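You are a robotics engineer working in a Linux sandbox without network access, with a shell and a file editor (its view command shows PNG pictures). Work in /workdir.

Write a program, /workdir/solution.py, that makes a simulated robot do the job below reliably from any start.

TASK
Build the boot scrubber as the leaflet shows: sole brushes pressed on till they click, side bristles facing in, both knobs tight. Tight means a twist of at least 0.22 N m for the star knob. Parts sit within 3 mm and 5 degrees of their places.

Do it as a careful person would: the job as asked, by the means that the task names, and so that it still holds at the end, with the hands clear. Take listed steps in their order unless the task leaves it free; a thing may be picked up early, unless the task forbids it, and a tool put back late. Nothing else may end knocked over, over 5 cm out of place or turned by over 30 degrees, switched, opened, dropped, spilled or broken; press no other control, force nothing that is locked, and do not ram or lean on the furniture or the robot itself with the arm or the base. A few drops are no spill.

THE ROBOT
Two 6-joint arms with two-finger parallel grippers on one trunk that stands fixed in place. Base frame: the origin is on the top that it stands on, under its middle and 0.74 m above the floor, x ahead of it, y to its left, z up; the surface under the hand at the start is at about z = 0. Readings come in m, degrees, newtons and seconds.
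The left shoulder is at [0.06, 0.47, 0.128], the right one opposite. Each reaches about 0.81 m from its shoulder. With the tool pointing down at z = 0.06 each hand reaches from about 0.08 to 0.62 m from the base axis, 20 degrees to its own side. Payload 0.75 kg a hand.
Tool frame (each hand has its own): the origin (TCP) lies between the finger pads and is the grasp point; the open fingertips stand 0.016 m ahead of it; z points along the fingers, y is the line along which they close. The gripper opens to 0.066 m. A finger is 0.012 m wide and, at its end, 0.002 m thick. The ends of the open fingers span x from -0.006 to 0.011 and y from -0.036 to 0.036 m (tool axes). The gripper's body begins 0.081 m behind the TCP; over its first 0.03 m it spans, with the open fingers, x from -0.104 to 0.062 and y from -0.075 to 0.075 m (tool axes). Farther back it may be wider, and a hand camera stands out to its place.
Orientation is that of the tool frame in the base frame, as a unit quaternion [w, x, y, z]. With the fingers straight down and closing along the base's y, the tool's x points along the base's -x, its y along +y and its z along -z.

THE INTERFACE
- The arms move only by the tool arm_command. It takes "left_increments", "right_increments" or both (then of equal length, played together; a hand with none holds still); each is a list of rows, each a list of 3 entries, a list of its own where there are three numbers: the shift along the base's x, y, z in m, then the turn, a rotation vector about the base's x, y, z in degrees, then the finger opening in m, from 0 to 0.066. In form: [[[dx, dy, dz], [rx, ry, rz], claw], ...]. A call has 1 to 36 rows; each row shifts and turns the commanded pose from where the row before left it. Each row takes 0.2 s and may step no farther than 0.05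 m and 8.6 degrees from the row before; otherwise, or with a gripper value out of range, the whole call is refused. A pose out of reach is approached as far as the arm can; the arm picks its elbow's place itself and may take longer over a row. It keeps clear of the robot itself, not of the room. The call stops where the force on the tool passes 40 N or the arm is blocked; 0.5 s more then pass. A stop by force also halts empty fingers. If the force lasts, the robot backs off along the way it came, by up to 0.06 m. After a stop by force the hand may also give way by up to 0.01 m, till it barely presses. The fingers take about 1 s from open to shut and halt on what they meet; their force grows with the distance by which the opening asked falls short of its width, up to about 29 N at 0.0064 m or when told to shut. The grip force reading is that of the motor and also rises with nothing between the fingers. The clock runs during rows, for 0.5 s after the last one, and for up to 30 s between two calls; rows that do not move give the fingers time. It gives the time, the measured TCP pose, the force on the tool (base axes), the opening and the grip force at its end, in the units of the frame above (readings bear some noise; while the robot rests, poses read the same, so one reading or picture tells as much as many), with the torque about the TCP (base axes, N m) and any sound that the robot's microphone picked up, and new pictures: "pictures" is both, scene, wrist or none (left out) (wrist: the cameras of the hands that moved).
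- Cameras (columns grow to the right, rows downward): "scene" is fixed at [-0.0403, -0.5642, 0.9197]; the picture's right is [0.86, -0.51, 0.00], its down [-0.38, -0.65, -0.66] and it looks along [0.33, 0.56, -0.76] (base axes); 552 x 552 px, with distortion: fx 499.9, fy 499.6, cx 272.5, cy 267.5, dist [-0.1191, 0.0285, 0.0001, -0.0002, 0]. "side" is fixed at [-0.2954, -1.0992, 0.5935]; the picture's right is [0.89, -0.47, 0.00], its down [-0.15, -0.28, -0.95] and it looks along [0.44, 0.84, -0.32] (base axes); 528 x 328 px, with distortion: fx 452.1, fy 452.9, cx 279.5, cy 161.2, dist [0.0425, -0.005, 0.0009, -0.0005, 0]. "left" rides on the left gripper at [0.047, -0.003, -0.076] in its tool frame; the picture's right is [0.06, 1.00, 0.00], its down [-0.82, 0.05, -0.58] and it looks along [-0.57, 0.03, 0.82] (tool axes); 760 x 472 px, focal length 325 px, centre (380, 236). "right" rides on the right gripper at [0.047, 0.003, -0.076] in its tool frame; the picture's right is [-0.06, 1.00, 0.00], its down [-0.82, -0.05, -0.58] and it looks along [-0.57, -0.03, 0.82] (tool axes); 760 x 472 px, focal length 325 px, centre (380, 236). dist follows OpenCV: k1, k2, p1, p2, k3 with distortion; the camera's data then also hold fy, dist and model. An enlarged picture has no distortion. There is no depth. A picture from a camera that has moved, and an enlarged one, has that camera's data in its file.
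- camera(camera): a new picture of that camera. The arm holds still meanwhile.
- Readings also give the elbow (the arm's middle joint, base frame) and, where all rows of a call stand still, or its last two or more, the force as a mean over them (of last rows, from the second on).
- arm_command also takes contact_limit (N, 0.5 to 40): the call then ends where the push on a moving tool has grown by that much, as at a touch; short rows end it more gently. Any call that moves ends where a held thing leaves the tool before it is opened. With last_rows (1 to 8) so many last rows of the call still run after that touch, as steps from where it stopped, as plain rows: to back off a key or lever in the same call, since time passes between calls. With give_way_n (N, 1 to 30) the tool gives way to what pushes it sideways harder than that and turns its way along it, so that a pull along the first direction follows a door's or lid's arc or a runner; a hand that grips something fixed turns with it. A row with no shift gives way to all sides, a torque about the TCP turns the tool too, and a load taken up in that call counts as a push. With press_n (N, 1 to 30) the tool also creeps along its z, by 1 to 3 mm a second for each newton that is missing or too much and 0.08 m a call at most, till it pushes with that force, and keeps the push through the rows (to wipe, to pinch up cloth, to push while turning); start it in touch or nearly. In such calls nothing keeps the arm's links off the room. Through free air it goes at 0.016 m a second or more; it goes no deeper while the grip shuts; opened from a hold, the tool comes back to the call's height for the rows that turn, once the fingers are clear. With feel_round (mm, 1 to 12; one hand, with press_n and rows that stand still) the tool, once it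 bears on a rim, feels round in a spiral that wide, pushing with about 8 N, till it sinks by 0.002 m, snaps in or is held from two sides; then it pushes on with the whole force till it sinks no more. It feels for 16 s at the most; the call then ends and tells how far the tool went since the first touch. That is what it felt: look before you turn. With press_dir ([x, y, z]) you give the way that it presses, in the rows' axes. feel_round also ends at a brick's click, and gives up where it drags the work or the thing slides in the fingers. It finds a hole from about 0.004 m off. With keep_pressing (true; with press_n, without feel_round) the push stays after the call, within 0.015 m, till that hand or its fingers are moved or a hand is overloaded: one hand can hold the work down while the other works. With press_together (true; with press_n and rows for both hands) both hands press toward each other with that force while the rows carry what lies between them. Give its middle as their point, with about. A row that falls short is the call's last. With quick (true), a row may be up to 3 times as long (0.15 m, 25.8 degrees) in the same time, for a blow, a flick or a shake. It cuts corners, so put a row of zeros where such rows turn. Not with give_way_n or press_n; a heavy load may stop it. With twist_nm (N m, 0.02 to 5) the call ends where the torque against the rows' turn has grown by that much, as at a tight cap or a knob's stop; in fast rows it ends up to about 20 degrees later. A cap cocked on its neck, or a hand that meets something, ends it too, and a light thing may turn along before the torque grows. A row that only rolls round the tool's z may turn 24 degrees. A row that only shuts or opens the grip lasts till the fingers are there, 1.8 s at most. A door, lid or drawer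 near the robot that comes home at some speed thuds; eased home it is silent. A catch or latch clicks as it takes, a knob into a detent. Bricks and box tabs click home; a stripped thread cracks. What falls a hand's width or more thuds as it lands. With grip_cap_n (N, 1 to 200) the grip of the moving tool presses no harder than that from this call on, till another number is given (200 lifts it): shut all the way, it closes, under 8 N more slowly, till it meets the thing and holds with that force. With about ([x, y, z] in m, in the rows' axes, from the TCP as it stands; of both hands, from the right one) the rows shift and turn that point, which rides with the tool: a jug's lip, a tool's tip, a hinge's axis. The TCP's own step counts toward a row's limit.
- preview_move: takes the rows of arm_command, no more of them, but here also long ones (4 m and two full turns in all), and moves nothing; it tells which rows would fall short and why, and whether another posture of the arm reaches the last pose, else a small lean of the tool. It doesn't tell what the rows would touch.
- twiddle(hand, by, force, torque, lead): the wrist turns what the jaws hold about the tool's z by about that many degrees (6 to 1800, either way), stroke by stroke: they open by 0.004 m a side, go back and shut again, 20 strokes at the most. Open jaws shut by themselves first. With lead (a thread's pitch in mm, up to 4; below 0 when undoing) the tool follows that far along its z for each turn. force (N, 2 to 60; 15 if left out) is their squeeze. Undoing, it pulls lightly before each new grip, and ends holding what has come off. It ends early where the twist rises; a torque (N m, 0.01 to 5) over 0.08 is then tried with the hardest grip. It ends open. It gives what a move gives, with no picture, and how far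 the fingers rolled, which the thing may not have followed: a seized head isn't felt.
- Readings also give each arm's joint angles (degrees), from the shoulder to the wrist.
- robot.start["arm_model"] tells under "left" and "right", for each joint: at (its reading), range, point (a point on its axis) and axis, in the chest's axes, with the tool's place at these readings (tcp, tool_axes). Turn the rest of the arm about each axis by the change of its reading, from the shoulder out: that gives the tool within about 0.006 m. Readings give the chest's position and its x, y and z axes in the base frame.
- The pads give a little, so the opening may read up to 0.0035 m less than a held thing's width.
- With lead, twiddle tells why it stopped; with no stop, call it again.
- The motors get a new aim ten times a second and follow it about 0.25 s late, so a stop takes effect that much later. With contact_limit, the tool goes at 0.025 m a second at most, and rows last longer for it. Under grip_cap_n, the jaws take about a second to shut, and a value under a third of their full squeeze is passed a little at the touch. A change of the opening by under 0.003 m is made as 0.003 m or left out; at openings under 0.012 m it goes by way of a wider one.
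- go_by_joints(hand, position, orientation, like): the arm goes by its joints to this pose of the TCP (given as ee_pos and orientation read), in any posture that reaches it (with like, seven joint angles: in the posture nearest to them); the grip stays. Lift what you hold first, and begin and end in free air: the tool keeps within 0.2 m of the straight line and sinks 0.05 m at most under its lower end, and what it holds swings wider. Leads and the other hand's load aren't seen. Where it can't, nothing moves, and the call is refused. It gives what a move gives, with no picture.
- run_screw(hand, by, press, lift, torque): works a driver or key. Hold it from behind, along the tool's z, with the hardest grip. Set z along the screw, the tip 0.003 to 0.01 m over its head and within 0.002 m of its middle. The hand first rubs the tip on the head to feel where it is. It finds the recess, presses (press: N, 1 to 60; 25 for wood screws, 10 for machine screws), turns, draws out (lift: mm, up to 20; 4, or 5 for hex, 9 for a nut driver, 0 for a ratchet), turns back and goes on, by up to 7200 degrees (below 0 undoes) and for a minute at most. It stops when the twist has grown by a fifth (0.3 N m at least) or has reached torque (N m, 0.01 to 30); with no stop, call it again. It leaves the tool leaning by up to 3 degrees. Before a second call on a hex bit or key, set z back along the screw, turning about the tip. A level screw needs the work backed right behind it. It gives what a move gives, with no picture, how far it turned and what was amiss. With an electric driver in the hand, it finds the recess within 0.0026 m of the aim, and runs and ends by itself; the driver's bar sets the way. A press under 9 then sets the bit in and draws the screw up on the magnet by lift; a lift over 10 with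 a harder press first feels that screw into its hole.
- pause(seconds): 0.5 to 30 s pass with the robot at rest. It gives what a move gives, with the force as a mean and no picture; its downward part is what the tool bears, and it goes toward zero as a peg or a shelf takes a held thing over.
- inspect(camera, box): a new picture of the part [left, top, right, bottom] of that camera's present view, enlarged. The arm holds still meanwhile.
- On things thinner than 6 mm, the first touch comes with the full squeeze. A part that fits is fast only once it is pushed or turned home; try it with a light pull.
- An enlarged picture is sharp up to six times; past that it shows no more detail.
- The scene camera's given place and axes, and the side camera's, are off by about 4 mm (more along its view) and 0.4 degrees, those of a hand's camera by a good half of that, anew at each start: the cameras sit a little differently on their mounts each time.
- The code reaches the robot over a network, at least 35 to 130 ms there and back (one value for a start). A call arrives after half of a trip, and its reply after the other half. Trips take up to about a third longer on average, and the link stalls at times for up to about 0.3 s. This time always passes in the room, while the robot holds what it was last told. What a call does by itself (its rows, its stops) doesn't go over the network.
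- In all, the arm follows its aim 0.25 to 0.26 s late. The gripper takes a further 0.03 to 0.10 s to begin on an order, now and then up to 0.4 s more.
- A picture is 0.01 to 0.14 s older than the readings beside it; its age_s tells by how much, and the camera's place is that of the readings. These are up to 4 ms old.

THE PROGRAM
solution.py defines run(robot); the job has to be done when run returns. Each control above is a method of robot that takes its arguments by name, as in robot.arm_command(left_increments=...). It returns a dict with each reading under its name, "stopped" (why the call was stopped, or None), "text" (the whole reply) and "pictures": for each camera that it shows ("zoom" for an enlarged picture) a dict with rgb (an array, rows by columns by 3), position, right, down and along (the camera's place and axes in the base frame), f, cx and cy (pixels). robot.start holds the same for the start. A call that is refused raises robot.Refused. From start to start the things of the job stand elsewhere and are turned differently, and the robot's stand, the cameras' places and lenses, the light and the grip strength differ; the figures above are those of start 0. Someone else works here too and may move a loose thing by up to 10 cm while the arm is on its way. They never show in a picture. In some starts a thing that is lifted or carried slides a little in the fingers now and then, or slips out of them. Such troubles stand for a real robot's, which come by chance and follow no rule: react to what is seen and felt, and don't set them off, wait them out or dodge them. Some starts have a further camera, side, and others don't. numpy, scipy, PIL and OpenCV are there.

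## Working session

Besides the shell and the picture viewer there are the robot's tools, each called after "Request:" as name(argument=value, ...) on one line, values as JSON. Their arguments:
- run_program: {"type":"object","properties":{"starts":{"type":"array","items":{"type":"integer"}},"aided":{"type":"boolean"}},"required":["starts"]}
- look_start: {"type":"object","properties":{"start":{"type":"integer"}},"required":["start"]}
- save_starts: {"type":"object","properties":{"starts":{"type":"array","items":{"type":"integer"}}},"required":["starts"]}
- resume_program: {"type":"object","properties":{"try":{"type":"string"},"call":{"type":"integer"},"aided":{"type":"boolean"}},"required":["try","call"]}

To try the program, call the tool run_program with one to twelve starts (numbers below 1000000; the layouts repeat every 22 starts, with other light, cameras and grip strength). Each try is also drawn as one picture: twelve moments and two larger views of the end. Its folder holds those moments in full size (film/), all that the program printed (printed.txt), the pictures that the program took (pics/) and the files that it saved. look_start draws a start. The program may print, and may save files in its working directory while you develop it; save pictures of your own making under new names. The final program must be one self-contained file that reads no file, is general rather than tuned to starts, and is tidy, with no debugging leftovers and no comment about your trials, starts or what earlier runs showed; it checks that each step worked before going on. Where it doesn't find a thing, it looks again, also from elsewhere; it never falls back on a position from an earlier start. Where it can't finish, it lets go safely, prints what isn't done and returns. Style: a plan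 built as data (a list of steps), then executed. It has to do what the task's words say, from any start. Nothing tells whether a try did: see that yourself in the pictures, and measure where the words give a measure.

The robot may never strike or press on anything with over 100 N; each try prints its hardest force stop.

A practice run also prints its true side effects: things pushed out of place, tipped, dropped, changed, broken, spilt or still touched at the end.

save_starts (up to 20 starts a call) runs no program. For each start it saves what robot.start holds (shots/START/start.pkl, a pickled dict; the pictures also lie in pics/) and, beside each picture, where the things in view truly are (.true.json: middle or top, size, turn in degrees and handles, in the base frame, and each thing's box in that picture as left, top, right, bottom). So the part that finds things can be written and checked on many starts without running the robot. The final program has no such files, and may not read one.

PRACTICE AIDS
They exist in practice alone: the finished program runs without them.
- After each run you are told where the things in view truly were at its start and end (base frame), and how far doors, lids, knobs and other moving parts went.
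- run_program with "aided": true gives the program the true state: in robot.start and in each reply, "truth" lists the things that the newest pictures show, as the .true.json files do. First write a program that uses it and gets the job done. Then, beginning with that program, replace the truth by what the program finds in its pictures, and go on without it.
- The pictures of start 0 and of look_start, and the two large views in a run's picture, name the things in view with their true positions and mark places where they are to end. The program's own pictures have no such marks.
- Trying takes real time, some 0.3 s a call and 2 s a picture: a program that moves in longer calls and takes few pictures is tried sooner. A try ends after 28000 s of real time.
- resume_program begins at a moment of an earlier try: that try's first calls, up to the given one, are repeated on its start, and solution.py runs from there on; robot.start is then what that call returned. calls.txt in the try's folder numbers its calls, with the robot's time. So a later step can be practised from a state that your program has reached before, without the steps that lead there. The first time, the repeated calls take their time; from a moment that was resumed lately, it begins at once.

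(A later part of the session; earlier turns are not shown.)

View /workdir/tmp/a.jpg

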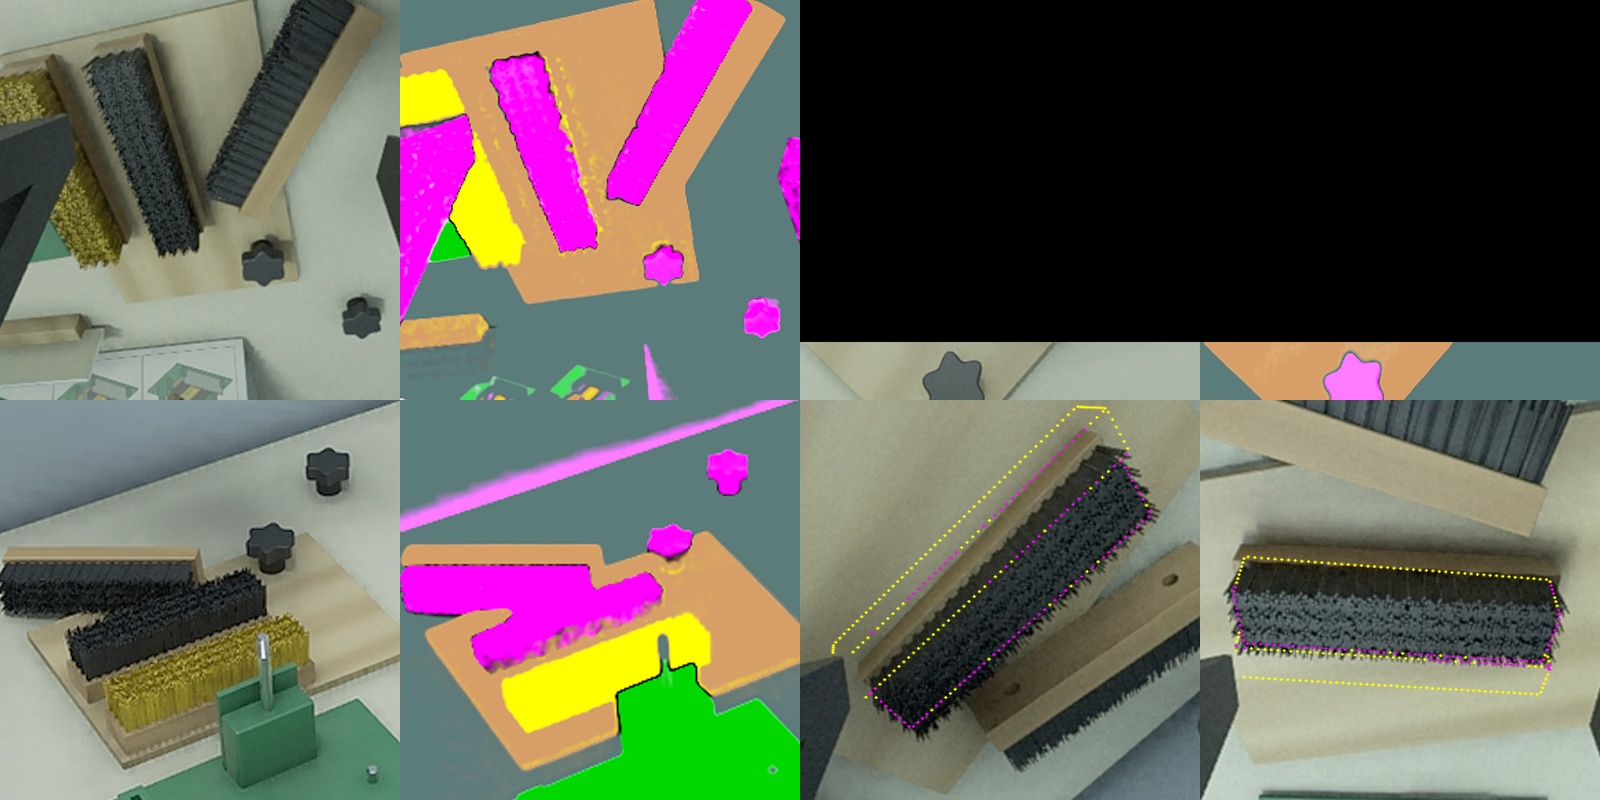

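```bash
cd /workdir; ls; wc -l src/*.py; cat src/a_geom.py src/b_vision.py
```

```text
pics
runs
shots
solution.py
src
start0
tmp
   65 src/a_geom.py
  380 src/b_vision.py
  141 src/c_parts.py
   73 src/d_kin.py
  182 src/e_arm.py
  276 src/f_bench.py
  246 src/g_work.py
  113 src/h_job.py
 1476 total
import copy
import functools
import itertools

import cv2
import numpy as np
from scipy.optimize import least_squares
from scipy.spatial.transform import Rotation

MM = 0.001
X, Y, Z = np.eye(3)


# ---------------------------------------------------------------- poses (4 x 4 matrices)

def pose(position=(0, 0, 0), rotation=None):
    out = np.eye(4)
    out[:3, 3] = position
    if rotation is not None:
        out[:3, :3] = rotation
    return out


def shift(x=0.0, y=0.0, z=0.0):
    return pose((x, y, z))


def turn(axis, degrees):
    return pose(rotation=cv2.Rodrigues(np.asarray(axis, float) * np.radians(degrees))[0])


def inv(t):
    return pose(-t[:3, :3].T @ t[:3, 3], t[:3, :3].T)


def carry(t, points):
    return np.asarray(points) @ t[:3, :3].T + t[:3, 3]


def unit(v):
    return v / (np.linalg.norm(v, axis=-1, keepdims=True) + 1e-12)


def rotvec(rotation):
    return Rotation.from_matrix(rotation).as_rotvec()


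def nudged(t, step):
    """The pose shifted by step[:3] and turned about its own origin by step[3:], in the outer axes."""
    return pose(t[:3, 3] + step[:3], cv2.Rodrigues(np.array(step[3:6], float))[0] @ t[:3, :3])


def offset(a, b):
    """The step that takes pose b to pose a."""
    return np.r_[a[:3, 3] - b[:3, 3], rotvec(a[:3, :3] @ b[:3, :3].T)]


def apart(a, b):
    """Distance in m and angle in degrees between two poses."""
    step = offset(a, b)
    return np.linalg.norm(step[:3]), np.degrees(np.linalg.norm(step[3:]))


def heading(v):
    return np.degrees(np.arctan2(v[1], v[0]))


# ---------------------------------------------------------------- shapes

GREEN, WOOD, YELLOW, BLUE, BLACK, STEEL, SHINE, HOLE = range(8)
NOTHING = -1
FUZZY = 0.5 * MM


class Solid:
    """A convex prism or stump between two level outlines, given in mm; ragged is how far its edges stray."""

    def __init__(self, foot, top, zs, paint, smooth=False, ragged=0.2):
        n = len(foot)
        foot, top = (np.c_[outline, np.full(n, z)] * MM for outline, z in zip((foot, top), zs))
        sides = unit(np.cross(np.roll(foot, -1, 0) - foot, top - foot))
        self.normals = np.vstack([sides, -Z, Z])
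        self.levels = np.r_[(sides * foot).sum(1), -foot[0, 2], top[0, 2]]
        self.corners, self.paint, self.ragged = np.vstack([foot, top]), paint, ragged * MM
        self.edges, self.quads = [], []
        for i in range(1, n - 1, 2):
            fan = [0, i, i + 1, (i + 2) % n]
            self.quads += [(foot[fan], -Z), (top[fan], Z)]
        for i in range(n):
            j = (i + 1) % n
            self.quads.append((np.array([foot[i], foot[j], top[j], top[i]]), sides[i]))
            self.edges += [(foot[i], foot[j], i, n, True), (top[i], top[j], i, n + 1, True),
                           (foot[j], top[j], i, j, not smooth)]

    def gap(self, points):
        """About how far each point lies outside; below zero inside."""
        return (points @ self.normals.T - self.levels).max(-1)

    def entry(self, eye, rays):
        """How far along each ray the solid is entered, infinite where it is missed."""
        rate = rays @ self.normals.T
        reach = (self.levels - self.normals @ eye) / np.where(np.abs(rate) < 1e-12, 1e-12, rate)
        near, far = np.where(rate < 0, reach, -np.inf).max(1), np.where(rate >= 0, reach, np.inf).min(1)
        return np.where((near < far) & (near > 0), near, np.inf)


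def oblong(xs, ys):
    (x0, x1), (y0, y1) = sorted(xs), sorted(ys)
    return [(x0, y0), (x1, y0), (x1, y1), (x0, y1)]


def block(xs, ys, zs, paint=NOTHING, top=None, **more):
    return Solid(oblong(xs, ys), oblong(*(top or (xs, ys))), zs, paint, **more)


def rod(x, y, radius, zs, paint=NOTHING, taper=1.0, sides=12, **more):
    angles = np.arange(sides) * 2 * np.pi / sides
    ring = np.c_[np.cos(angles), np.sin(angles)] * radius * 2 / (1 + np.cos(np.pi / sides))
    return Solid(ring + (x, y), ring * taper + (x, y), zs, paint, smooth=True, **more)


class Shape:
    """Solids that make up one thing."""

    def __init__(self, solids, spacing=3.0):
        self.solids, self.spacing = solids, spacing * MM
        self.corners = np.vstack([s.corners for s in solids])
        self.box = self.corners.min(0), self.corners.max(0)
        self.middle, self.radius = (self.box[0] + self.box[1]) / 2, np.linalg.norm(self.box[1] - self.box[0]) / 2 + MM

    def paint_at(self, points):
        paint = np.full(len(points), NOTHING)
        for solid in self.solids:
            paint[solid.gap(points) <= 0] = solid.paint
        return paint

    def outline(self):
        """Points along the outer edges, each with its step, its two faces' normals, sharpness, paint and raggedness."""
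        rows = []
        for solid in self.solids:
            for a, b, left, right, sharp in solid.edges:
                count = max(1, int(np.linalg.norm(b - a) / self.spacing))
                rows += [np.r_[a + share * (b - a), (b - a) / count, solid.normals[left], solid.normals[right],
                               sharp, solid.paint, solid.ragged] for share in (np.arange(count) + 0.5) / count]
        rows = np.array(rows)
        points, left, right, paint = rows[:, :3], rows[:, 6:9], rows[:, 9:12], rows[:, 13]
        on_left, on_right, beyond = (self.paint_at(points + 0.1 * MM * unit(way))
                                     for way in (left - right, right - left, left + right))
        flush = ((on_left == paint) | (on_right == paint)) & (beyond == NOTHING)
        rows = rows[~flush & ((on_left == NOTHING) | (on_right == NOTHING))]
        return (*np.split(rows[:, :12], 4, axis=1), rows[:, 12] > 0, rows[:, 13].astype(int), rows[:, 14])

    def skin(self):
        """Points spread over the outer faces, each with its outward normal times its area, and its paint."""
        quads = [(quad, normal, np.linalg.norm(np.cross(quad[2] - quad[0], quad[3] - quad[1])) / 2, solid.paint)
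                 for solid in self.solids for quad, normal in solid.quads]
        spacing, rows = np.sqrt(sum(quad[2] for quad in quads) / 260), []
        for (a, b, c, d), normal, area, paint in quads:
            across, up = (max(1, round(np.linalg.norm(v) / spacing)) for v in (b - a, d - a))
            rows += [np.r_[(1 - v) * (a + u * (b - a)) + v * (d + u * (c - d)), normal * area / across / up, paint]
                     for u in (np.arange(across) + 0.5) / across for v in (np.arange(up) + 0.5) / up]
        rows = np.array(rows)
        rows = rows[self.paint_at(rows[:, :3] + 0.3 * MM * unit(rows[:, 3:6])) == NOTHING]
        return rows[:, :3], rows[:, 3:6], rows[:, 6].astype(int)

    def probes(self):
        """Points all over the faces, edges included, to try for collisions."""
        points = []
        for (a, b, c, d), _ in (quad for solid in self.solids for quad in solid.quads):
            u, v = np.meshgrid(*(np.linspace(0, 1, int(np.linalg.norm(side) / (3 * self.spacing)) + 2) for side in (b - a, d - a)))
            u, v = u.reshape(-1, 1), v.reshape(-1, 1)
            points.append((1 - v) * (a + u * (b - a)) + v * (d + u * (c - d)))
        return np.unique(np.vstack(points).round(4), axis=0)

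    def gap(self, place, points, far=0.03):
        """About the least distance of these points from the shape at this pose, far at the most."""
        local = carry(inv(place), points)
        local = local[((local > self.box[0] - far) & (local < self.box[1] + far)).all(1)]
        return min(far, *(solid.gap(local).min() for solid in self.solids)) if len(local) else far


def cast(things, eye, rays):
    """Depth and paint of the first of the (shape, pose) pairs that each ray meets."""
    depth, paint = np.full(len(rays), np.inf), np.full(len(rays), NOTHING)
    for shape, place in things:
        own_eye, own_rays = carry(inv(place), eye), rays @ place[:3, :3]
        near = np.flatnonzero(np.linalg.norm(np.cross(unit(own_rays), shape.middle - own_eye), axis=1) < shape.radius)
        for solid in shape.solids if len(near) else ():
            hit = solid.entry(own_eye, own_rays[near])
            paint[near[hit < depth[near]]] = solid.paint
            depth[near] = np.minimum(depth[near], hit)
    return depth, paint


# ---------------------------------------------------------------- pictures

def ramp(value, low, high):
    return np.clip((value - low) / (high - low), 0, 1)


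def table_colour(rgb):
    """The colour of the bare table top: the commonest bright, nearly grey one."""
    pixels = cv2.blur(rgb, (5, 5))[::4, ::4].reshape(-1, 3).astype(np.float32) + 4
    red, blue = np.log(pixels[:, 0] / pixels[:, 1]), np.log(pixels[:, 2] / pixels[:, 1])
    grey = pixels[(np.abs(red + 0.08) < 0.14) & (np.abs(blue + 0.08) < 0.1) & (pixels[:, 1] > 60)]
    if len(grey) < 100:
        return np.array([140.0, 153.0, 140.0])
    return np.median(grey[grey[:, 1] >= np.percentile(grey[:, 1], 40)], axis=0)


class View:
    """A picture with its camera's pose, and for each pixel how well it suits each paint."""

    def __init__(self, picture, camera, white, slack):
        self.camera, self.rgb, self.slack = camera, picture["rgb"], slack
        self.f, self.centre = picture["f"], np.array([picture["cx"], picture["cy"]]) - 0.5
        self.size = np.array(self.rgb.shape[1::-1])
        self.blind = np.zeros(self.rgb.shape[:2], np.float32)
        light = (self.rgb.astype(np.float32) + 4) / np.float32(white)
        self.tone = cv2.GaussianBlur(light, (0, 0), 0.7)
        red, green, blue = cv2.split(np.log(cv2.GaussianBlur(light, (0, 0), 1.0)))
        a, b = red - green, blue - green
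        hue, strength = np.degrees(np.arctan2(-b, a)) % 360, np.hypot(a, b)

        def hued(low, high, least):
            return ramp(hue, low - 4, low + 4) * ramp(hue, high + 4, high - 4) * ramp(strength, least / 2, least * 1.5)

        yellow = hued(70, 98, 0.32)
        dent = cv2.morphologyEx(green, cv2.MORPH_BLACKHAT, np.ones((int(0.07 * self.f) | 1,) * 2))
        self.paints = [hued(130, 188, 0.2), ramp(a - b, 0.08, 0.18) * ramp(a, -0.02, 0.03) * (1 - yellow), yellow,
                       hued(212, 275, 0.36),
                       ramp(green, -0.55, -0.8) * ramp(a - b + 0.14 * (green + 1.2), 0.03, -0.05) * ramp(strength, 0.42, 0.28),
                       ramp(a - b, 0.2, 0.08) * ramp(strength, 0.36, 0.2) * ramp(green, -1.5, -1.0),
                       ramp(b - a, 0.02, 0.08) * ramp(strength, 0.3, 0.2) * ramp(green, -0.8, -0.5), ramp(dent, 0.25, 0.55)]

    def without(self, things, margin=4):
        """The same view, blind where these things are."""
        other, step = copy.copy(self), 4
        columns, rows = (np.arange(step / 2 - 0.5, size, step) for size in self.size)
        rays = self.rays(np.stack(np.meshgrid(columns, rows), -1)).reshape(-1, 3)
        hit = np.isfinite(cast(things, self.camera[:3, 3], rays)[0]).reshape(len(rows), -1)
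        hit = cv2.resize(np.float32(hit), tuple(self.size.tolist()), interpolation=cv2.INTER_NEAREST)
        other.blind = np.maximum(self.blind, cv2.dilate(hit, np.ones((2 * margin + 1,) * 2)))
        return other

    def seen_from(self, camera, slack=None):
        other = copy.copy(self)
        other.camera, other.slack = camera, slack or self.slack
        return other

    def project(self, points, camera=None):
        local = carry(inv(self.camera if camera is None else camera), points)
        return self.f * local[..., :2] / np.maximum(local[..., 2:], 1e-3) + self.centre

    def rays(self, pixels):
        flat = (np.asarray(pixels, float) - self.centre) / self.f
        return np.concatenate([flat, np.ones(flat.shape[:-1] + (1,))], -1) @ self.camera[:3, :3].T

    def on_level(self, pixels, height):
        rays, eye = self.rays(pixels), self.camera[:3, 3]
        return eye + rays * (height - eye[2]) / np.minimum(rays[..., 2:], -1e-3)

    def shows(self, pixels):
        inside = ((pixels > 2) & (pixels < self.size - 3)).all(-1)
        return inside & (pick(self.blind, pixels) < 0.5)


def pick(image, pixels, border=cv2.BORDER_REPLICATE):
    """The image's values at these pixels."""
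    flat = np.asarray(pixels, np.float32).reshape(-1, 2)
    padded = np.vstack([flat, np.zeros((-len(flat) % 512 + 512, 2), np.float32)]).reshape(-1, 512, 2)
    values = cv2.remap(image, padded, None, cv2.INTER_LINEAR, borderMode=border)
    return values.reshape((-1,) + image.shape[2:])[:len(flat)].reshape(pixels.shape[:-1] + image.shape[2:])


# ---------------------------------------------------------------- fitting shapes to pictures

class Edges:
    """The edges of a shape that a view should show, each with the likeliest edges found across it."""

    def __init__(self, view, shape, place, others=(), reach=8):
        self.view, eye = view, view.camera[:3, 3]
        points, steps, left, right, sharp, paint, ragged = shape.outline
        to_eye = carry(inv(place), eye) - points
        sees_left, sees_right = (left * to_eye).sum(1) > 0, (right * to_eye).sum(1) > 0
        depth, pixels = (carry(place, points) - eye) @ view.camera[:3, 2], view.project(carry(place, points))
        along = view.project(carry(place, points + steps)) - pixels
        outward = view.project(carry(place, points + 0.5 * MM * unit(left + right))) - pixels
        normals = unit(along) @ [[0, 1], [-1, 0]]
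        normals *= np.sign((outward * normals).sum(1))[:, None]
        index = np.flatnonzero(((sees_left ^ sees_right) | (sees_left & sees_right & sharp)) & (depth > 0.01) &
                               view.shows(pixels + 3 * normals) & view.shows(pixels - 3 * normals))
        rays = view.rays(np.vstack([pixels[index] + side * normals[index] for side in (0, -1, 1)]))
        sight, seen = (v.reshape(3, -1) for v in cast([(shape, place), *others], eye, rays))
        keep = (sight[0] > depth[index] - 0.5 * MM) & (seen[1] == paint[index])
        keep &= (ragged[index] < FUZZY) | (seen[1] != seen[2])
        self.index, self.inner, self.outer = index[keep], seen[1][keep], seen[2][keep]
        self.points, self.pixels, self.normals = points[self.index], pixels[self.index], normals[self.index]
        self.fuzzy = (ragged[self.index] >= FUZZY) & (self.inner != BLACK)
        self.ragged = (ragged * view.f / depth)[self.index]
        self.share = np.minimum(1.0, np.linalg.norm(along[self.index], axis=1) / 6)
        self.search(reach)

    def search(self, reach, most=3, band=4):
        view, count = self.view, len(self.index)
        self.found, self.score = np.zeros((count, most)), np.zeros((count, most))
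        if not count:
            return
        places = np.arange(-reach - band, reach + band + 1)
        lines = self.pixels[:, None] + places[:, None] * self.normals[:, None]
        side = (self.normals @ [[0, 1], [-1, 0]])[:, None]
        tone = sum(pick(view.tone, lines + k * side) for k in (-2, -1, 0, 1, 2)) / 5
        suits = np.zeros(lines.shape[:2])
        for paint in np.unique(self.inner):
            own = self.inner == paint
            suits[own] = sum(pick(view.paints[paint], lines[own] + k * side[own]) for k in (-3, 0, 3)) / 3
        fading = np.maximum(-np.gradient(cv2.GaussianBlur(suits, (7, 1), 1.5), axis=1), 0)
        slope = np.where(self.fuzzy[:, None], fading, np.linalg.norm(np.gradient(tone, axis=1), axis=2))
        contrast = slope / np.where(self.fuzzy[:, None], 1.0, tone.mean(2) + 0.25)
        total, k = np.cumsum(suits, axis=1), np.arange(band + 1, len(places) - band)
        inside, outside = (total[:, k - 2] - total[:, k - band - 1]) / (band - 1), (total[:, k + band] - total[:, k + 1]) / (band - 1)
        alike = (self.inner == self.outer)[:, None]
        gate = np.where(alike, 0.5 * np.minimum(inside, outside), np.maximum(inside - outside, 0.25 * inside))
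        peak = (slope[:, k] >= slope[:, k - 1]) & (slope[:, k] > slope[:, k + 1])
        score = peak * gate * ramp(contrast[:, k], 0.015, 0.09) * view.shows(lines[:, k])
        bend = slope[:, k - 1] - 2 * slope[:, k] + slope[:, k + 1]
        exact = places[k] + (slope[:, k - 1] - slope[:, k + 1]) / (2 * np.minimum(bend, -1e-9)) * peak
        best = np.argsort(-score, axis=1)[:, :most]
        self.found, self.score = np.take_along_axis(exact, best, 1), np.take_along_axis(score, best, 1)

    def moved(self, place, camera=None):
        """How far each edge point has moved across its edge, in pixels, with the thing and camera at these poses."""
        return ((self.view.project(carry(place, self.points), camera) - self.pixels) * self.normals).sum(1)

    def slopes(self, place, camera):
        """How those distances grow with small steps of the thing (six columns) and of the camera (six more)."""
        points = carry(place, self.points)
        local = carry(inv(camera), points)
        flat = (self.normals * local[:, :2]).sum(1) / local[:, 2]
        way = (np.c_[self.normals, -flat] * self.view.f / local[:, 2:]) @ camera[:3, :3].T
        return np.c_[way, np.cross(points - place[:3, 3], way), -way, -np.cross(points - camera[:3, 3], way)]

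    def pull(self, moved, blur):
        """Each point's distance from the edge that it probably belongs to, its weight, and how well it matches."""
        spread = np.hypot(blur, self.ragged)[:, None]
        gap = self.found - moved[:, None]
        like = self.score * np.exp(-0.5 * (gap / spread) ** 2)
        match = like.sum(1)
        return (like * gap).sum(1) / (match + 1e-9), self.share * match / (match + 0.1) / spread[:, 0] ** 2, match


class Fit:
    """The pose of a shape that best suits some views, each of whose cameras may be off by its slack.

    doubt: how far the guess may be off, in mm and degrees, along the given axes; reaches: how far to look for edges, in mm.
    """

    def __init__(self, shape, guess, views, doubt, others=(), reaches=(10, 5, 2.5, 1.2), axes=np.eye(4)):
        self.place, self.cameras = guess, [v.camera for v in views]
        firmness = np.diag(np.concatenate([spread(*doubt)] + [spread(*v.slack) for v in views]) ** -2)
        both = np.kron(np.eye(2), axes[:3, :3])
        firmness[:6, :6] = both @ firmness[:6, :6] @ both.T
        for reach in reaches:
            spans = [int(np.clip(reach * MM * v.f / np.linalg.norm(c[:3, 3] - guess[:3, 3]), 3, 40))
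                     for v, c in zip(views, self.cameras)]
            self.edges = [Edges(v.seen_from(c), shape, self.place, others, span) for v, c, span in zip(views, self.cameras, spans)]
            for blur in np.geomspace(0.5, 0.125, 5):
                away = np.concatenate([offset(self.place, guess)] + [offset(c, v.camera) for c, v in zip(self.cameras, views)])
                normal, drive, matches = firmness.copy(), -firmness @ away, []
                for k, (edges, camera) in enumerate(zip(self.edges, self.cameras)):
                    gap, weight, match = edges.pull(edges.moved(self.place, camera), max(blur * spans[k], 0.6))
                    weight = weight * np.where((edges.inner == edges.outer) & (reach > 6), 0.1, 1.0)
                    slopes, own = edges.slopes(self.place, camera), np.r_[0:6, 6 * k + 6:6 * k + 12]
                    normal[np.ix_(own, own)] += slopes.T @ (weight[:, None] * slopes)
                    drive[own] += slopes.T @ (weight * gap)
                    matches.append(ramp(match, 0.03, 0.4))
                step = np.linalg.solve(normal, drive).reshape(-1, 6)
                self.place = nudged(self.place, step[0])
                self.cameras = [nudged(c, s) for c, s in zip(self.cameras, step[1:])]
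        self.covariance = np.linalg.inv(normal)[:6, :6]
        shares = [e.share * (e.inner != e.outer) for e in self.edges]
        self.qualities = [share @ match / (share.sum() + 5) for share, match in zip(shares, matches)]
        self.quality = np.concatenate(shares) @ np.concatenate(matches) / (np.concatenate(shares).sum() + 5)


def spread(mm, degrees):
    """Six standard deviations from one or three in mm and one or three in degrees."""
    return np.r_[np.broadcast_to(mm, 3) * MM, np.radians(np.broadcast_to(degrees, 3))]


def cover(shape, poses, spots, views, halo=None):
    """For each pose shifted by each spot, the area that the views show in the shape's own paints, less that in others.

    With a halo (a distance), a paint counts for less where there is more of it around.
    """
    scores, (points, areas, paints) = np.zeros((len(poses), len(spots))), shape.skin
    for view in views:
        to_eye = view.camera[:3, 3] - spots - poses[0][:3, 3]
        local_spots, proofs = np.float32(carry(inv(view.camera), spots)), {}
        for paint in set(paints):
            proof = np.minimum((4 if paint == SHINE else 2) * view.paints[paint] - 1, {WOOD: 1 if halo else 0.1, STEEL: 0.1, HOLE: 0, SHINE: 3}.get(paint, 1))
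            if halo and paint != STEEL:
                width = int(2 * halo * view.f / np.linalg.norm(to_eye, axis=1).mean()) * 2 + 1
                proof -= 0.9 * cv2.blur(view.paints[paint] * (1 - view.blind), (width, width)) * view.paints[paint]
            proofs[paint] = proof * (1 - view.blind)
        for k, place in enumerate(poses):
            facing = unit(to_eye) @ (areas @ place[:3, :3].T).T
            for paint, proof in proofs.items():
                own = (paints == paint) & (facing.max(0) > 0)
                local = local_spots[:, None] + np.float32(carry(place, points[own]) @ view.camera[:3, :3])
                pixels = view.f * local[..., :2] / np.maximum(local[..., 2:], 1e-3) + np.float32(view.centre)
                scores[k] += (pick(proof, pixels, cv2.BORDER_CONSTANT) * np.maximum(facing[:, own], 0)).sum(1)
    return scores


def grid(xs, ys, step):
    x, y = np.meshgrid(*(np.arange(low, high + step / 2, step) for low, high in (xs, ys)))
    return np.c_[x.ravel(), y.ravel(), np.zeros(x.size)]


def sharpen(shape, place, views, step, halo=None):
    """The pose nearby, on the same level, that covers the shape's paints best."""
    for size, degrees in ((step / 2, 4.0), (step / 5, 1.5)):
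        poses = [nudged(place, np.radians([0, 0, 0, 0, 0, k * degrees])) for k in range(-2, 3)]
        spots = grid((-2 * size, 2 * size), (-2 * size, 2 * size), size)
        scores = cover(shape, poses, spots, views, halo) * (1 - 0.002 * np.linalg.norm(spots, axis=1) / size)
        k, i = np.unravel_index(scores.argmax(), scores.shape)
        place = pose(spots[i]) @ poses[k]
    return place


def agreement(shape, place, views, paint, others=()):
    """Of the shape's area in this paint: the share that the views bear out, and the share that they can see."""
    points, areas, paints = shape.skin
    points, areas = carry(place, points[paints == paint]), areas[paints == paint] @ place[:3, :3].T
    right = seen = whole = 0.0
    for view in views:
        eye, pixels = view.camera[:3, 3], view.project(points)
        facing = np.maximum((areas * unit(eye - points)).sum(1), 0) * (cast([(shape, place)], eye, points - eye)[0] > 0.995)
        shown = facing * view.shows(pixels) * (cast(others, eye, points - eye)[0] > 1)
        right, seen, whole = right + shown @ pick(view.paints[paint], pixels), seen + shown.sum(), max(whole, facing.sum())
    return right / (seen + 1e-9), seen / (whole + 1e-9)
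```

```bash
cd /workdir; cat src/c_parts.py src/d_kin.py
```

```text
# ---------------------------------------------------------------- the kit, in mm

PLATE_TOP, PIN_TOP, POST_TOP, PEDESTAL_TOP, STUD_TOP = 7.0, 19.0, 41.5, 58.0, 122.0
ROW_Y, PIN_GAP, STUD_X, SLOT_Y = 18.0, 50.0, 100.0, -88.0
SOLE_TOP, SIDE_HALF, KNOB_TOP, BAR_TOP, BOARD_TOP = 45.0, 25.0, 29.0, 60.0, 8.0
DOWN = turn(Y, 180)


def at(x=0.0, y=0.0, z=0.0):
    return shift(x * MM, y * MM, z * MM)


def frame_shape():
    solids = [block((-129.7, 129.7), (-104.8, 104.8), (1.5, PLATE_TOP), GREEN)]
    for s in (-1, 1):
        solids += [block((s * 89.7, s * 111.4), (ROW_Y - 29.7, ROW_Y + 29.7), (PLATE_TOP, PEDESTAL_TOP), GREEN),
                   block((s * 111.4, s * 116.3), (ROW_Y - 29.7, ROW_Y + 29.7), (PLATE_TOP, 75.7), GREEN),
                   block((s * 80.3, s * 97.7), (SLOT_Y - 8.8, SLOT_Y - 3.15), (PLATE_TOP, POST_TOP), GREEN),
                   block((s * 80.3, s * 97.7), (SLOT_Y + 3.15, SLOT_Y + 8.8), (PLATE_TOP, POST_TOP), GREEN),
                   block((s * 91.2, s * 97.7), (SLOT_Y - 3.15, SLOT_Y + 3.15), (PLATE_TOP, POST_TOP), GREEN),
                   rod(s * STUD_X, ROW_Y, 4, (PEDESTAL_TOP, 120.5), STEEL),
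                   rod(s * STUD_X, ROW_Y, 4, (120.5, STUD_TOP), STEEL, taper=0.7)]
        solids += [rod(x, ROW_Y + s * PIN_GAP, 3.6, (PIN_TOP - 2, PIN_TOP), STEEL, taper=0.7, ragged=0.4)
                   for x in (-PIN_GAP, 0, PIN_GAP)]
    return Shape(solids)


def sole_shape(paint):
    """The back lies on z = 0, the bristles point up, y runs along it."""
    return Shape([block((-17, 17), (-75, 75), (0, 18), WOOD),
                  block((-13.5, 13.5), (-71.5, 71.5), (18, SOLE_TOP), paint, top=((-14.4, 14.4), (-71.8, 71.8)), ragged=0.8)])


def side_shape():
    """The hole runs along z, the bristles point along x."""
    return Shape([block((-11, 11), (-75, 75), (-SIDE_HALF, SIDE_HALF), WOOD),
                  block((11, 42), (-72.3, 72.3), (-21.7, 21.7), BLUE, ragged=0.8),
                  rod(0, 0, 4.5, (-SIDE_HALF - 0.3, SIDE_HALF + 0.3), HOLE)])


def knob_shape():
    """The hub stands on z = 0, a lobe points along x."""
    lobe = np.array([(12.8, -7.4), (19.7, -2.1), (19.7, 2.1), (12.8, 7.4)])
    lobes = [lobe @ turn(Z, 60 * k)[:2, :2].T for k in range(6)]
    star = [Solid(outline, outline, (17, KNOB_TOP - 0.5), BLACK) for outline in [[lobe[0] for lobe in lobes], *lobes]]
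    return Shape([rod(0, 0, 10.5, (0, 17), BLACK), *star, rod(0, 0, 4.2, (-0.4, 0), HOLE)], 1.5)


def bar_solids(z):
    return [block((-90, 90), (-2.4, 2.4), (z, z + BAR_TOP - 0.3), STEEL),
            block((-90, 90), (-2.4, 2.4), (z + BAR_TOP - 0.3, z + BAR_TOP), SHINE)]


def grip(centre, closing, approach, depth):
    """The tool's pose with its pads on either side of a point, its fingertips that far past the point."""
    y, z = np.array(closing, float), np.array(approach, float)
    return pose(np.array(centre) * MM, np.c_[np.cross(y, z), y, z]) @ at(z=depth - 16)


def grips_across(centre, closing, approach, width, depth, offsets, pitches, cost=0.0):
    """Grips along a long thing, both ways round; each is (tool pose, width, cost)."""
    along = np.cross(closing, approach)
    return [(grip(centre + along * aside, np.multiply(closing, flip), turn(closing, pitch)[:3, :3] @ approach, depth),
             width * MM, cost + abs(aside) / 20 + abs(pitch) / 15)
            for aside in offsets for pitch in pitches for flip in (1, -1)]


def knob_grips():
    """Across two valleys from above; across the star or the hub at a slant."""
    ways = [turn(Z, 30 * k)[:3, 0] for k in range(12)]
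    fitting = [(grip((0, 0, 23), way, -Z, 9), 36 * MM, 0.0) for way in ways[1::2]]
    slanting = [(grip((0, 0, height), way, turn(way, s * pitch)[:3, :3] @ -Z, depth), width * MM, cost)
                for k, way in enumerate(ways) for s in (-1, 1)
                for pitches, height, depth, width, cost in (((25, 35, 45), 23, 7, 36 if k % 2 else 40, 0.5 if k % 2 else 1),
                                                            ((125, 135), 5, 4, 21, 1)) for pitch in pitches]
    return fitting, slanting


class Kind:
    """What a sort of thing looks like, how it can lie, and how it can be held.

    rests: the ways it lies by itself, each with the turn about the upright after which it looks the same.
    twins: the turns that leave it as it is.
    fitting: the grips that suit fitting it; turning: other grips.
    stages: the ways to set it down that lead on to fitting it, the best first.
    """

    def __init__(self, name, shape, paint, key, rests, twins=(), fitting=(), turning=(), stages=(), halo=0.025):
        self.name, self.shape, self.paint, self.halo = name, shape, paint, halo
        self.key = np.array(key) * MM
        self.rests = [(self.lying(rotation), period) for rotation, period in rests]
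        self.twins, self.fitting, self.grips = [np.eye(4), *twins], list(fitting), [*fitting, *turning]
        self.stages = [[self.lying(rotation) for rotation in stage] for stage in stages]

    def doubt(self, place):
        """How far it may be from a pose at rest, in mm and degrees, along the axes that it has in that rest."""
        if not self.fitting:
            return (8, 8, 1), (0.5, 0.5, 6)
        bristles_up = self.key[2] > 0.03 and place[2, 2] > 0.9
        return (6, 6, 4), (1, 0.1, 6) if bristles_up else (4, 4, 6)

    def settled(self, place):
        """The pose that it tips into when let go at this one."""
        up = max((rest[2, :3] @ twin[:3, :3] for rest, _ in self.rests for twin in self.twins), key=lambda up: up @ place[2, :3])
        corners = carry(place, self.shape.corners)
        pivot, axis = corners[corners[:, 2].argmin()], np.cross(place[:3, :3] @ up, Z)
        return pose(pivot) @ turn(unit(axis), np.degrees(np.arcsin(np.linalg.norm(axis)))) @ pose(-pivot) @ place

    def lying(self, rotation):
        """The pose in which it rests on z = 0 with its key point over the origin."""
        x, y, _ = carry(rotation, self.key)
        return shift(-x, -y, -carry(rotation, self.shape.corners)[:, 2].min()) @ rotation


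def sole_kind(name, paint):
    offsets, pitches = (0, -12, 12, -24, 24, -36, 36), (0, -12, 12, -24, 24)
    turning = [g for s in (-1, 1) for g in grips_across((s * 9, 0, 22.5), Z, -s * X, 45, 7, offsets[:5], pitches)]
    return Kind(name, sole_shape(paint), paint, (0, 0, 32), [(np.eye(4), 180), (turn(Y, 92), 360)], [turn(Z, 180)],
                grips_across((0, 0, SOLE_TOP - 10), X, -Z, 32, 10, offsets, pitches), turning,
                [[np.eye(4)], [turn(Y, 32), turn(Y, -32)]])


FRAME = Kind("frame", frame_shape(), GREEN, (0, 0, 0), [(np.eye(4), 360)], halo=None)
YELLOW_SOLE, BLACK_SOLE = sole_kind("yellow sole brush", YELLOW), sole_kind("black sole brush", BLACK)
SIDE_BRUSH = Kind(
    "side brush", side_shape(), BLUE, (27, 0, 0), [(np.eye(4), 360), (turn(Y, -90), 180)], [turn(X, 180)],
    [g for s in (-1, 1) for g in grips_across((16, 0, s * 13), X, -s * Z, 54, 11, (0, -15, 15), (0, -12, 12, -24, 24, -34, 34))],
    grips_across((0, 0, 0), Z, -X, 50, -16, (0, -15, 15), (0, -15, 15)), [[np.eye(4), turn(X, 180)]])
KNOB = Kind("star knob", knob_shape(), BLACK, (0, 0, 20),
            [(np.eye(4), 60), (turn(X, 180), 60), (turn(X, 66), 360)],
            [turn(Z, 60 * k) for k in range(1, 6)], *knob_grips(),
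            [[np.eye(4)], [turn(X, 80) @ turn(Z, 30 * k) for k in range(12)]])
BAR = Kind("mud bar", Shape(bar_solids(0)), SHINE, (0, 0, 30),
           [(turn(X, 90), 180)], [turn(Z, 180)], grips_across((0, 0, BAR_TOP - 14), Y, -Z, 5, 14, (0, -15, 15), (0, -12, 12)))
HOLDER = Kind("bar holder", Shape([block((-70, 70), (s * 2.8, s * 18), (0, 22), WOOD) for s in (-1, 1)]), WOOD, (0, 10, 22),
              [(np.eye(4), 360)])
HELD_BAR = Kind("mud bar in its holder", Shape(HOLDER.shape.solids + bar_solids(8)),
                WOOD, (0, 10, 22), [(np.eye(4), 360)])
BOARD = Kind("board", Shape([block((-85, 85), (-120, 120), (0, BOARD_TOP), WOOD)]), WOOD, (0, 0, 0), [(np.eye(4), 180)], halo=0.2)


# ---------------------------------------------------------------- the arms' kinematics

UPPER_ARM, FOREARM, HAND = np.array([0.06, 0.0, 0.3]), 0.3, 0.2
JOINT_LOW, JOINT_HIGH = np.array([-175, -104, 2, -175, -105, -175]), np.array([175, 70, 178, 175, 126, 175])


class Linkage:
    """Waist, shoulder, elbow, forearm roll, wrist pitch and wrist roll of one arm, in degrees."""

    def __init__(self, shoulder):
        self.shoulder = np.array(shoulder, float)
        self.mirror = -np.sign(shoulder[1])

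    def links(self, q):
        """Poses of the upper arm, the forearm and the tool."""
        upper = pose(self.shoulder) @ turn(Z, self.mirror * q[0]) @ turn(Y, q[1])
        fore = upper @ pose(UPPER_ARM) @ turn(Y, q[2] - 90)
        wrist = fore @ shift(FOREARM) @ turn(X, self.mirror * q[3]) @ turn(Y, q[4])
        return upper, fore, wrist @ shift(HAND) @ turn(X, self.mirror * q[5]) @ turn(Y, 90)

    def tool(self, q):
        return self.links(q)[2]

    def joints(self, tool, near=None):
        """The joint angles for a pose of the tool, nearest to those given; None where it is out of reach."""
        x, y, z = tool[:3, 3] - HAND * tool[:3, 2] - self.shoulder
        out, length = np.hypot(x, y), np.linalg.norm(UPPER_ARM)
        bend = (out ** 2 + z ** 2 - length ** 2 - FOREARM ** 2) / (2 * length * FOREARM)
        if abs(bend) > 1:
            return None
        bend, crank = np.arccos(bend), np.arctan2(UPPER_ARM[0], UPPER_ARM[2])
        lean = np.arctan2(out, z) - np.arctan2(FOREARM * np.sin(bend), length + FOREARM * np.cos(bend))
        q = np.degrees([self.mirror * np.arctan2(y, x), lean - crank, bend + crank])
        m = (turn(Z, self.mirror * q[0]) @ turn(Y, q[1] + q[2] - 90)).T[:3, :3] @ (tool @ turn(Y, -90))[:3, :3]
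        options = []
        for s in (1, -1):
            wrist = np.degrees([self.mirror * np.arctan2(s * m[1, 0], -s * m[2, 0]), s * np.arccos(np.clip(m[0, 0], -1, 1)),
                                self.mirror * np.arctan2(s * m[0, 1], s * m[0, 2])])
            options.append(np.r_[q, wrist])
        if near is None:
            return options[0]
        options = [near + (o - near + 180) % 360 - 180 for o in options]
        return min(options, key=lambda o: np.abs(o - near).sum())


# ---------------------------------------------------------------- the robot's body and the room, in mm

BASE = Shape([rod(0, 0, 105, (-128, -95)), rod(0, 0, 80, (-95, -40)), rod(0, 0, 62, (-40, 35))])
UPPER_LINK = Shape([block((-25, 25), (-32, 32), (0, 325)), block((25, 85), (-45, 45), (272, 325))], 8)
FORE_LINK = Shape([block((-20, 70), (-45, 45), (-25, 25)), block((70, 200), (-28, 28), (-25, 25)),
                   block((200, 325), (-36, 36), (-30, 30))], 8)
PALM = Shape([block((-25, 23), (-76, 76), (-96, -72)), block((-40, 20), (-32, 32), (-200, -84)),
              block((23, 62), (-11, 11), (-92, -70)),
              block((-116, -40), (-24, 24), (-134, -115)), block((-116, -55), (-24, 24), (-115, -96), top=((-110, -98), (-24, 24)))])
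FINGER = Shape([block((-24, 22), (4.5, 28), (-72, -45), top=((-29, 28), (2.5, 27))),
                block((-29, 28), (2.5, 27), (-45, -25), top=((-20, 22), (1.5, 20))),
                block((-20, 22), (1.5, 20), (-25, 0), top=((-7, 12), (0.3, 8))),
                block((-7, 12), (0.3, 8), (0, 16), top=((-4, 8), (0, 2.5)))], 2)
MIRROR = np.diag([1.0, -1.0, 1.0, 1.0])


def hand(tool, opening):
    return [(PALM, tool), (FINGER, tool @ shift(y=opening / 2)), (FINGER, tool @ MIRROR @ shift(y=opening / 2))]


TABLE = Shape([block((-400, 900), (-1000, 700), (-300, 0))])
WALL_AND_POLE = Shape([block((-400, 900), (586, 700), (-10, 900)), rod(0, 0, 55, (-10, 120)), block((-150, 30), (-35, 35), (120, 900))])
LEAFLET_AND_NEXT_WORKPLACE = Shape([block((528, 760), (-108, 328), (-10, 275), top=((705, 760), (-108, 328))),
                                    block((180, 760), (-900, -280), (-10, 90)), block((440, 760), (-900, -285), (90, 290))])
ROOM = [(shape, np.eye(4)) for shape in (LEAFLET_AND_NEXT_WORKPLACE, WALL_AND_POLE, TABLE)]
WORK_AREA = (0.08, 0.68), (-0.29, 0.575)
```

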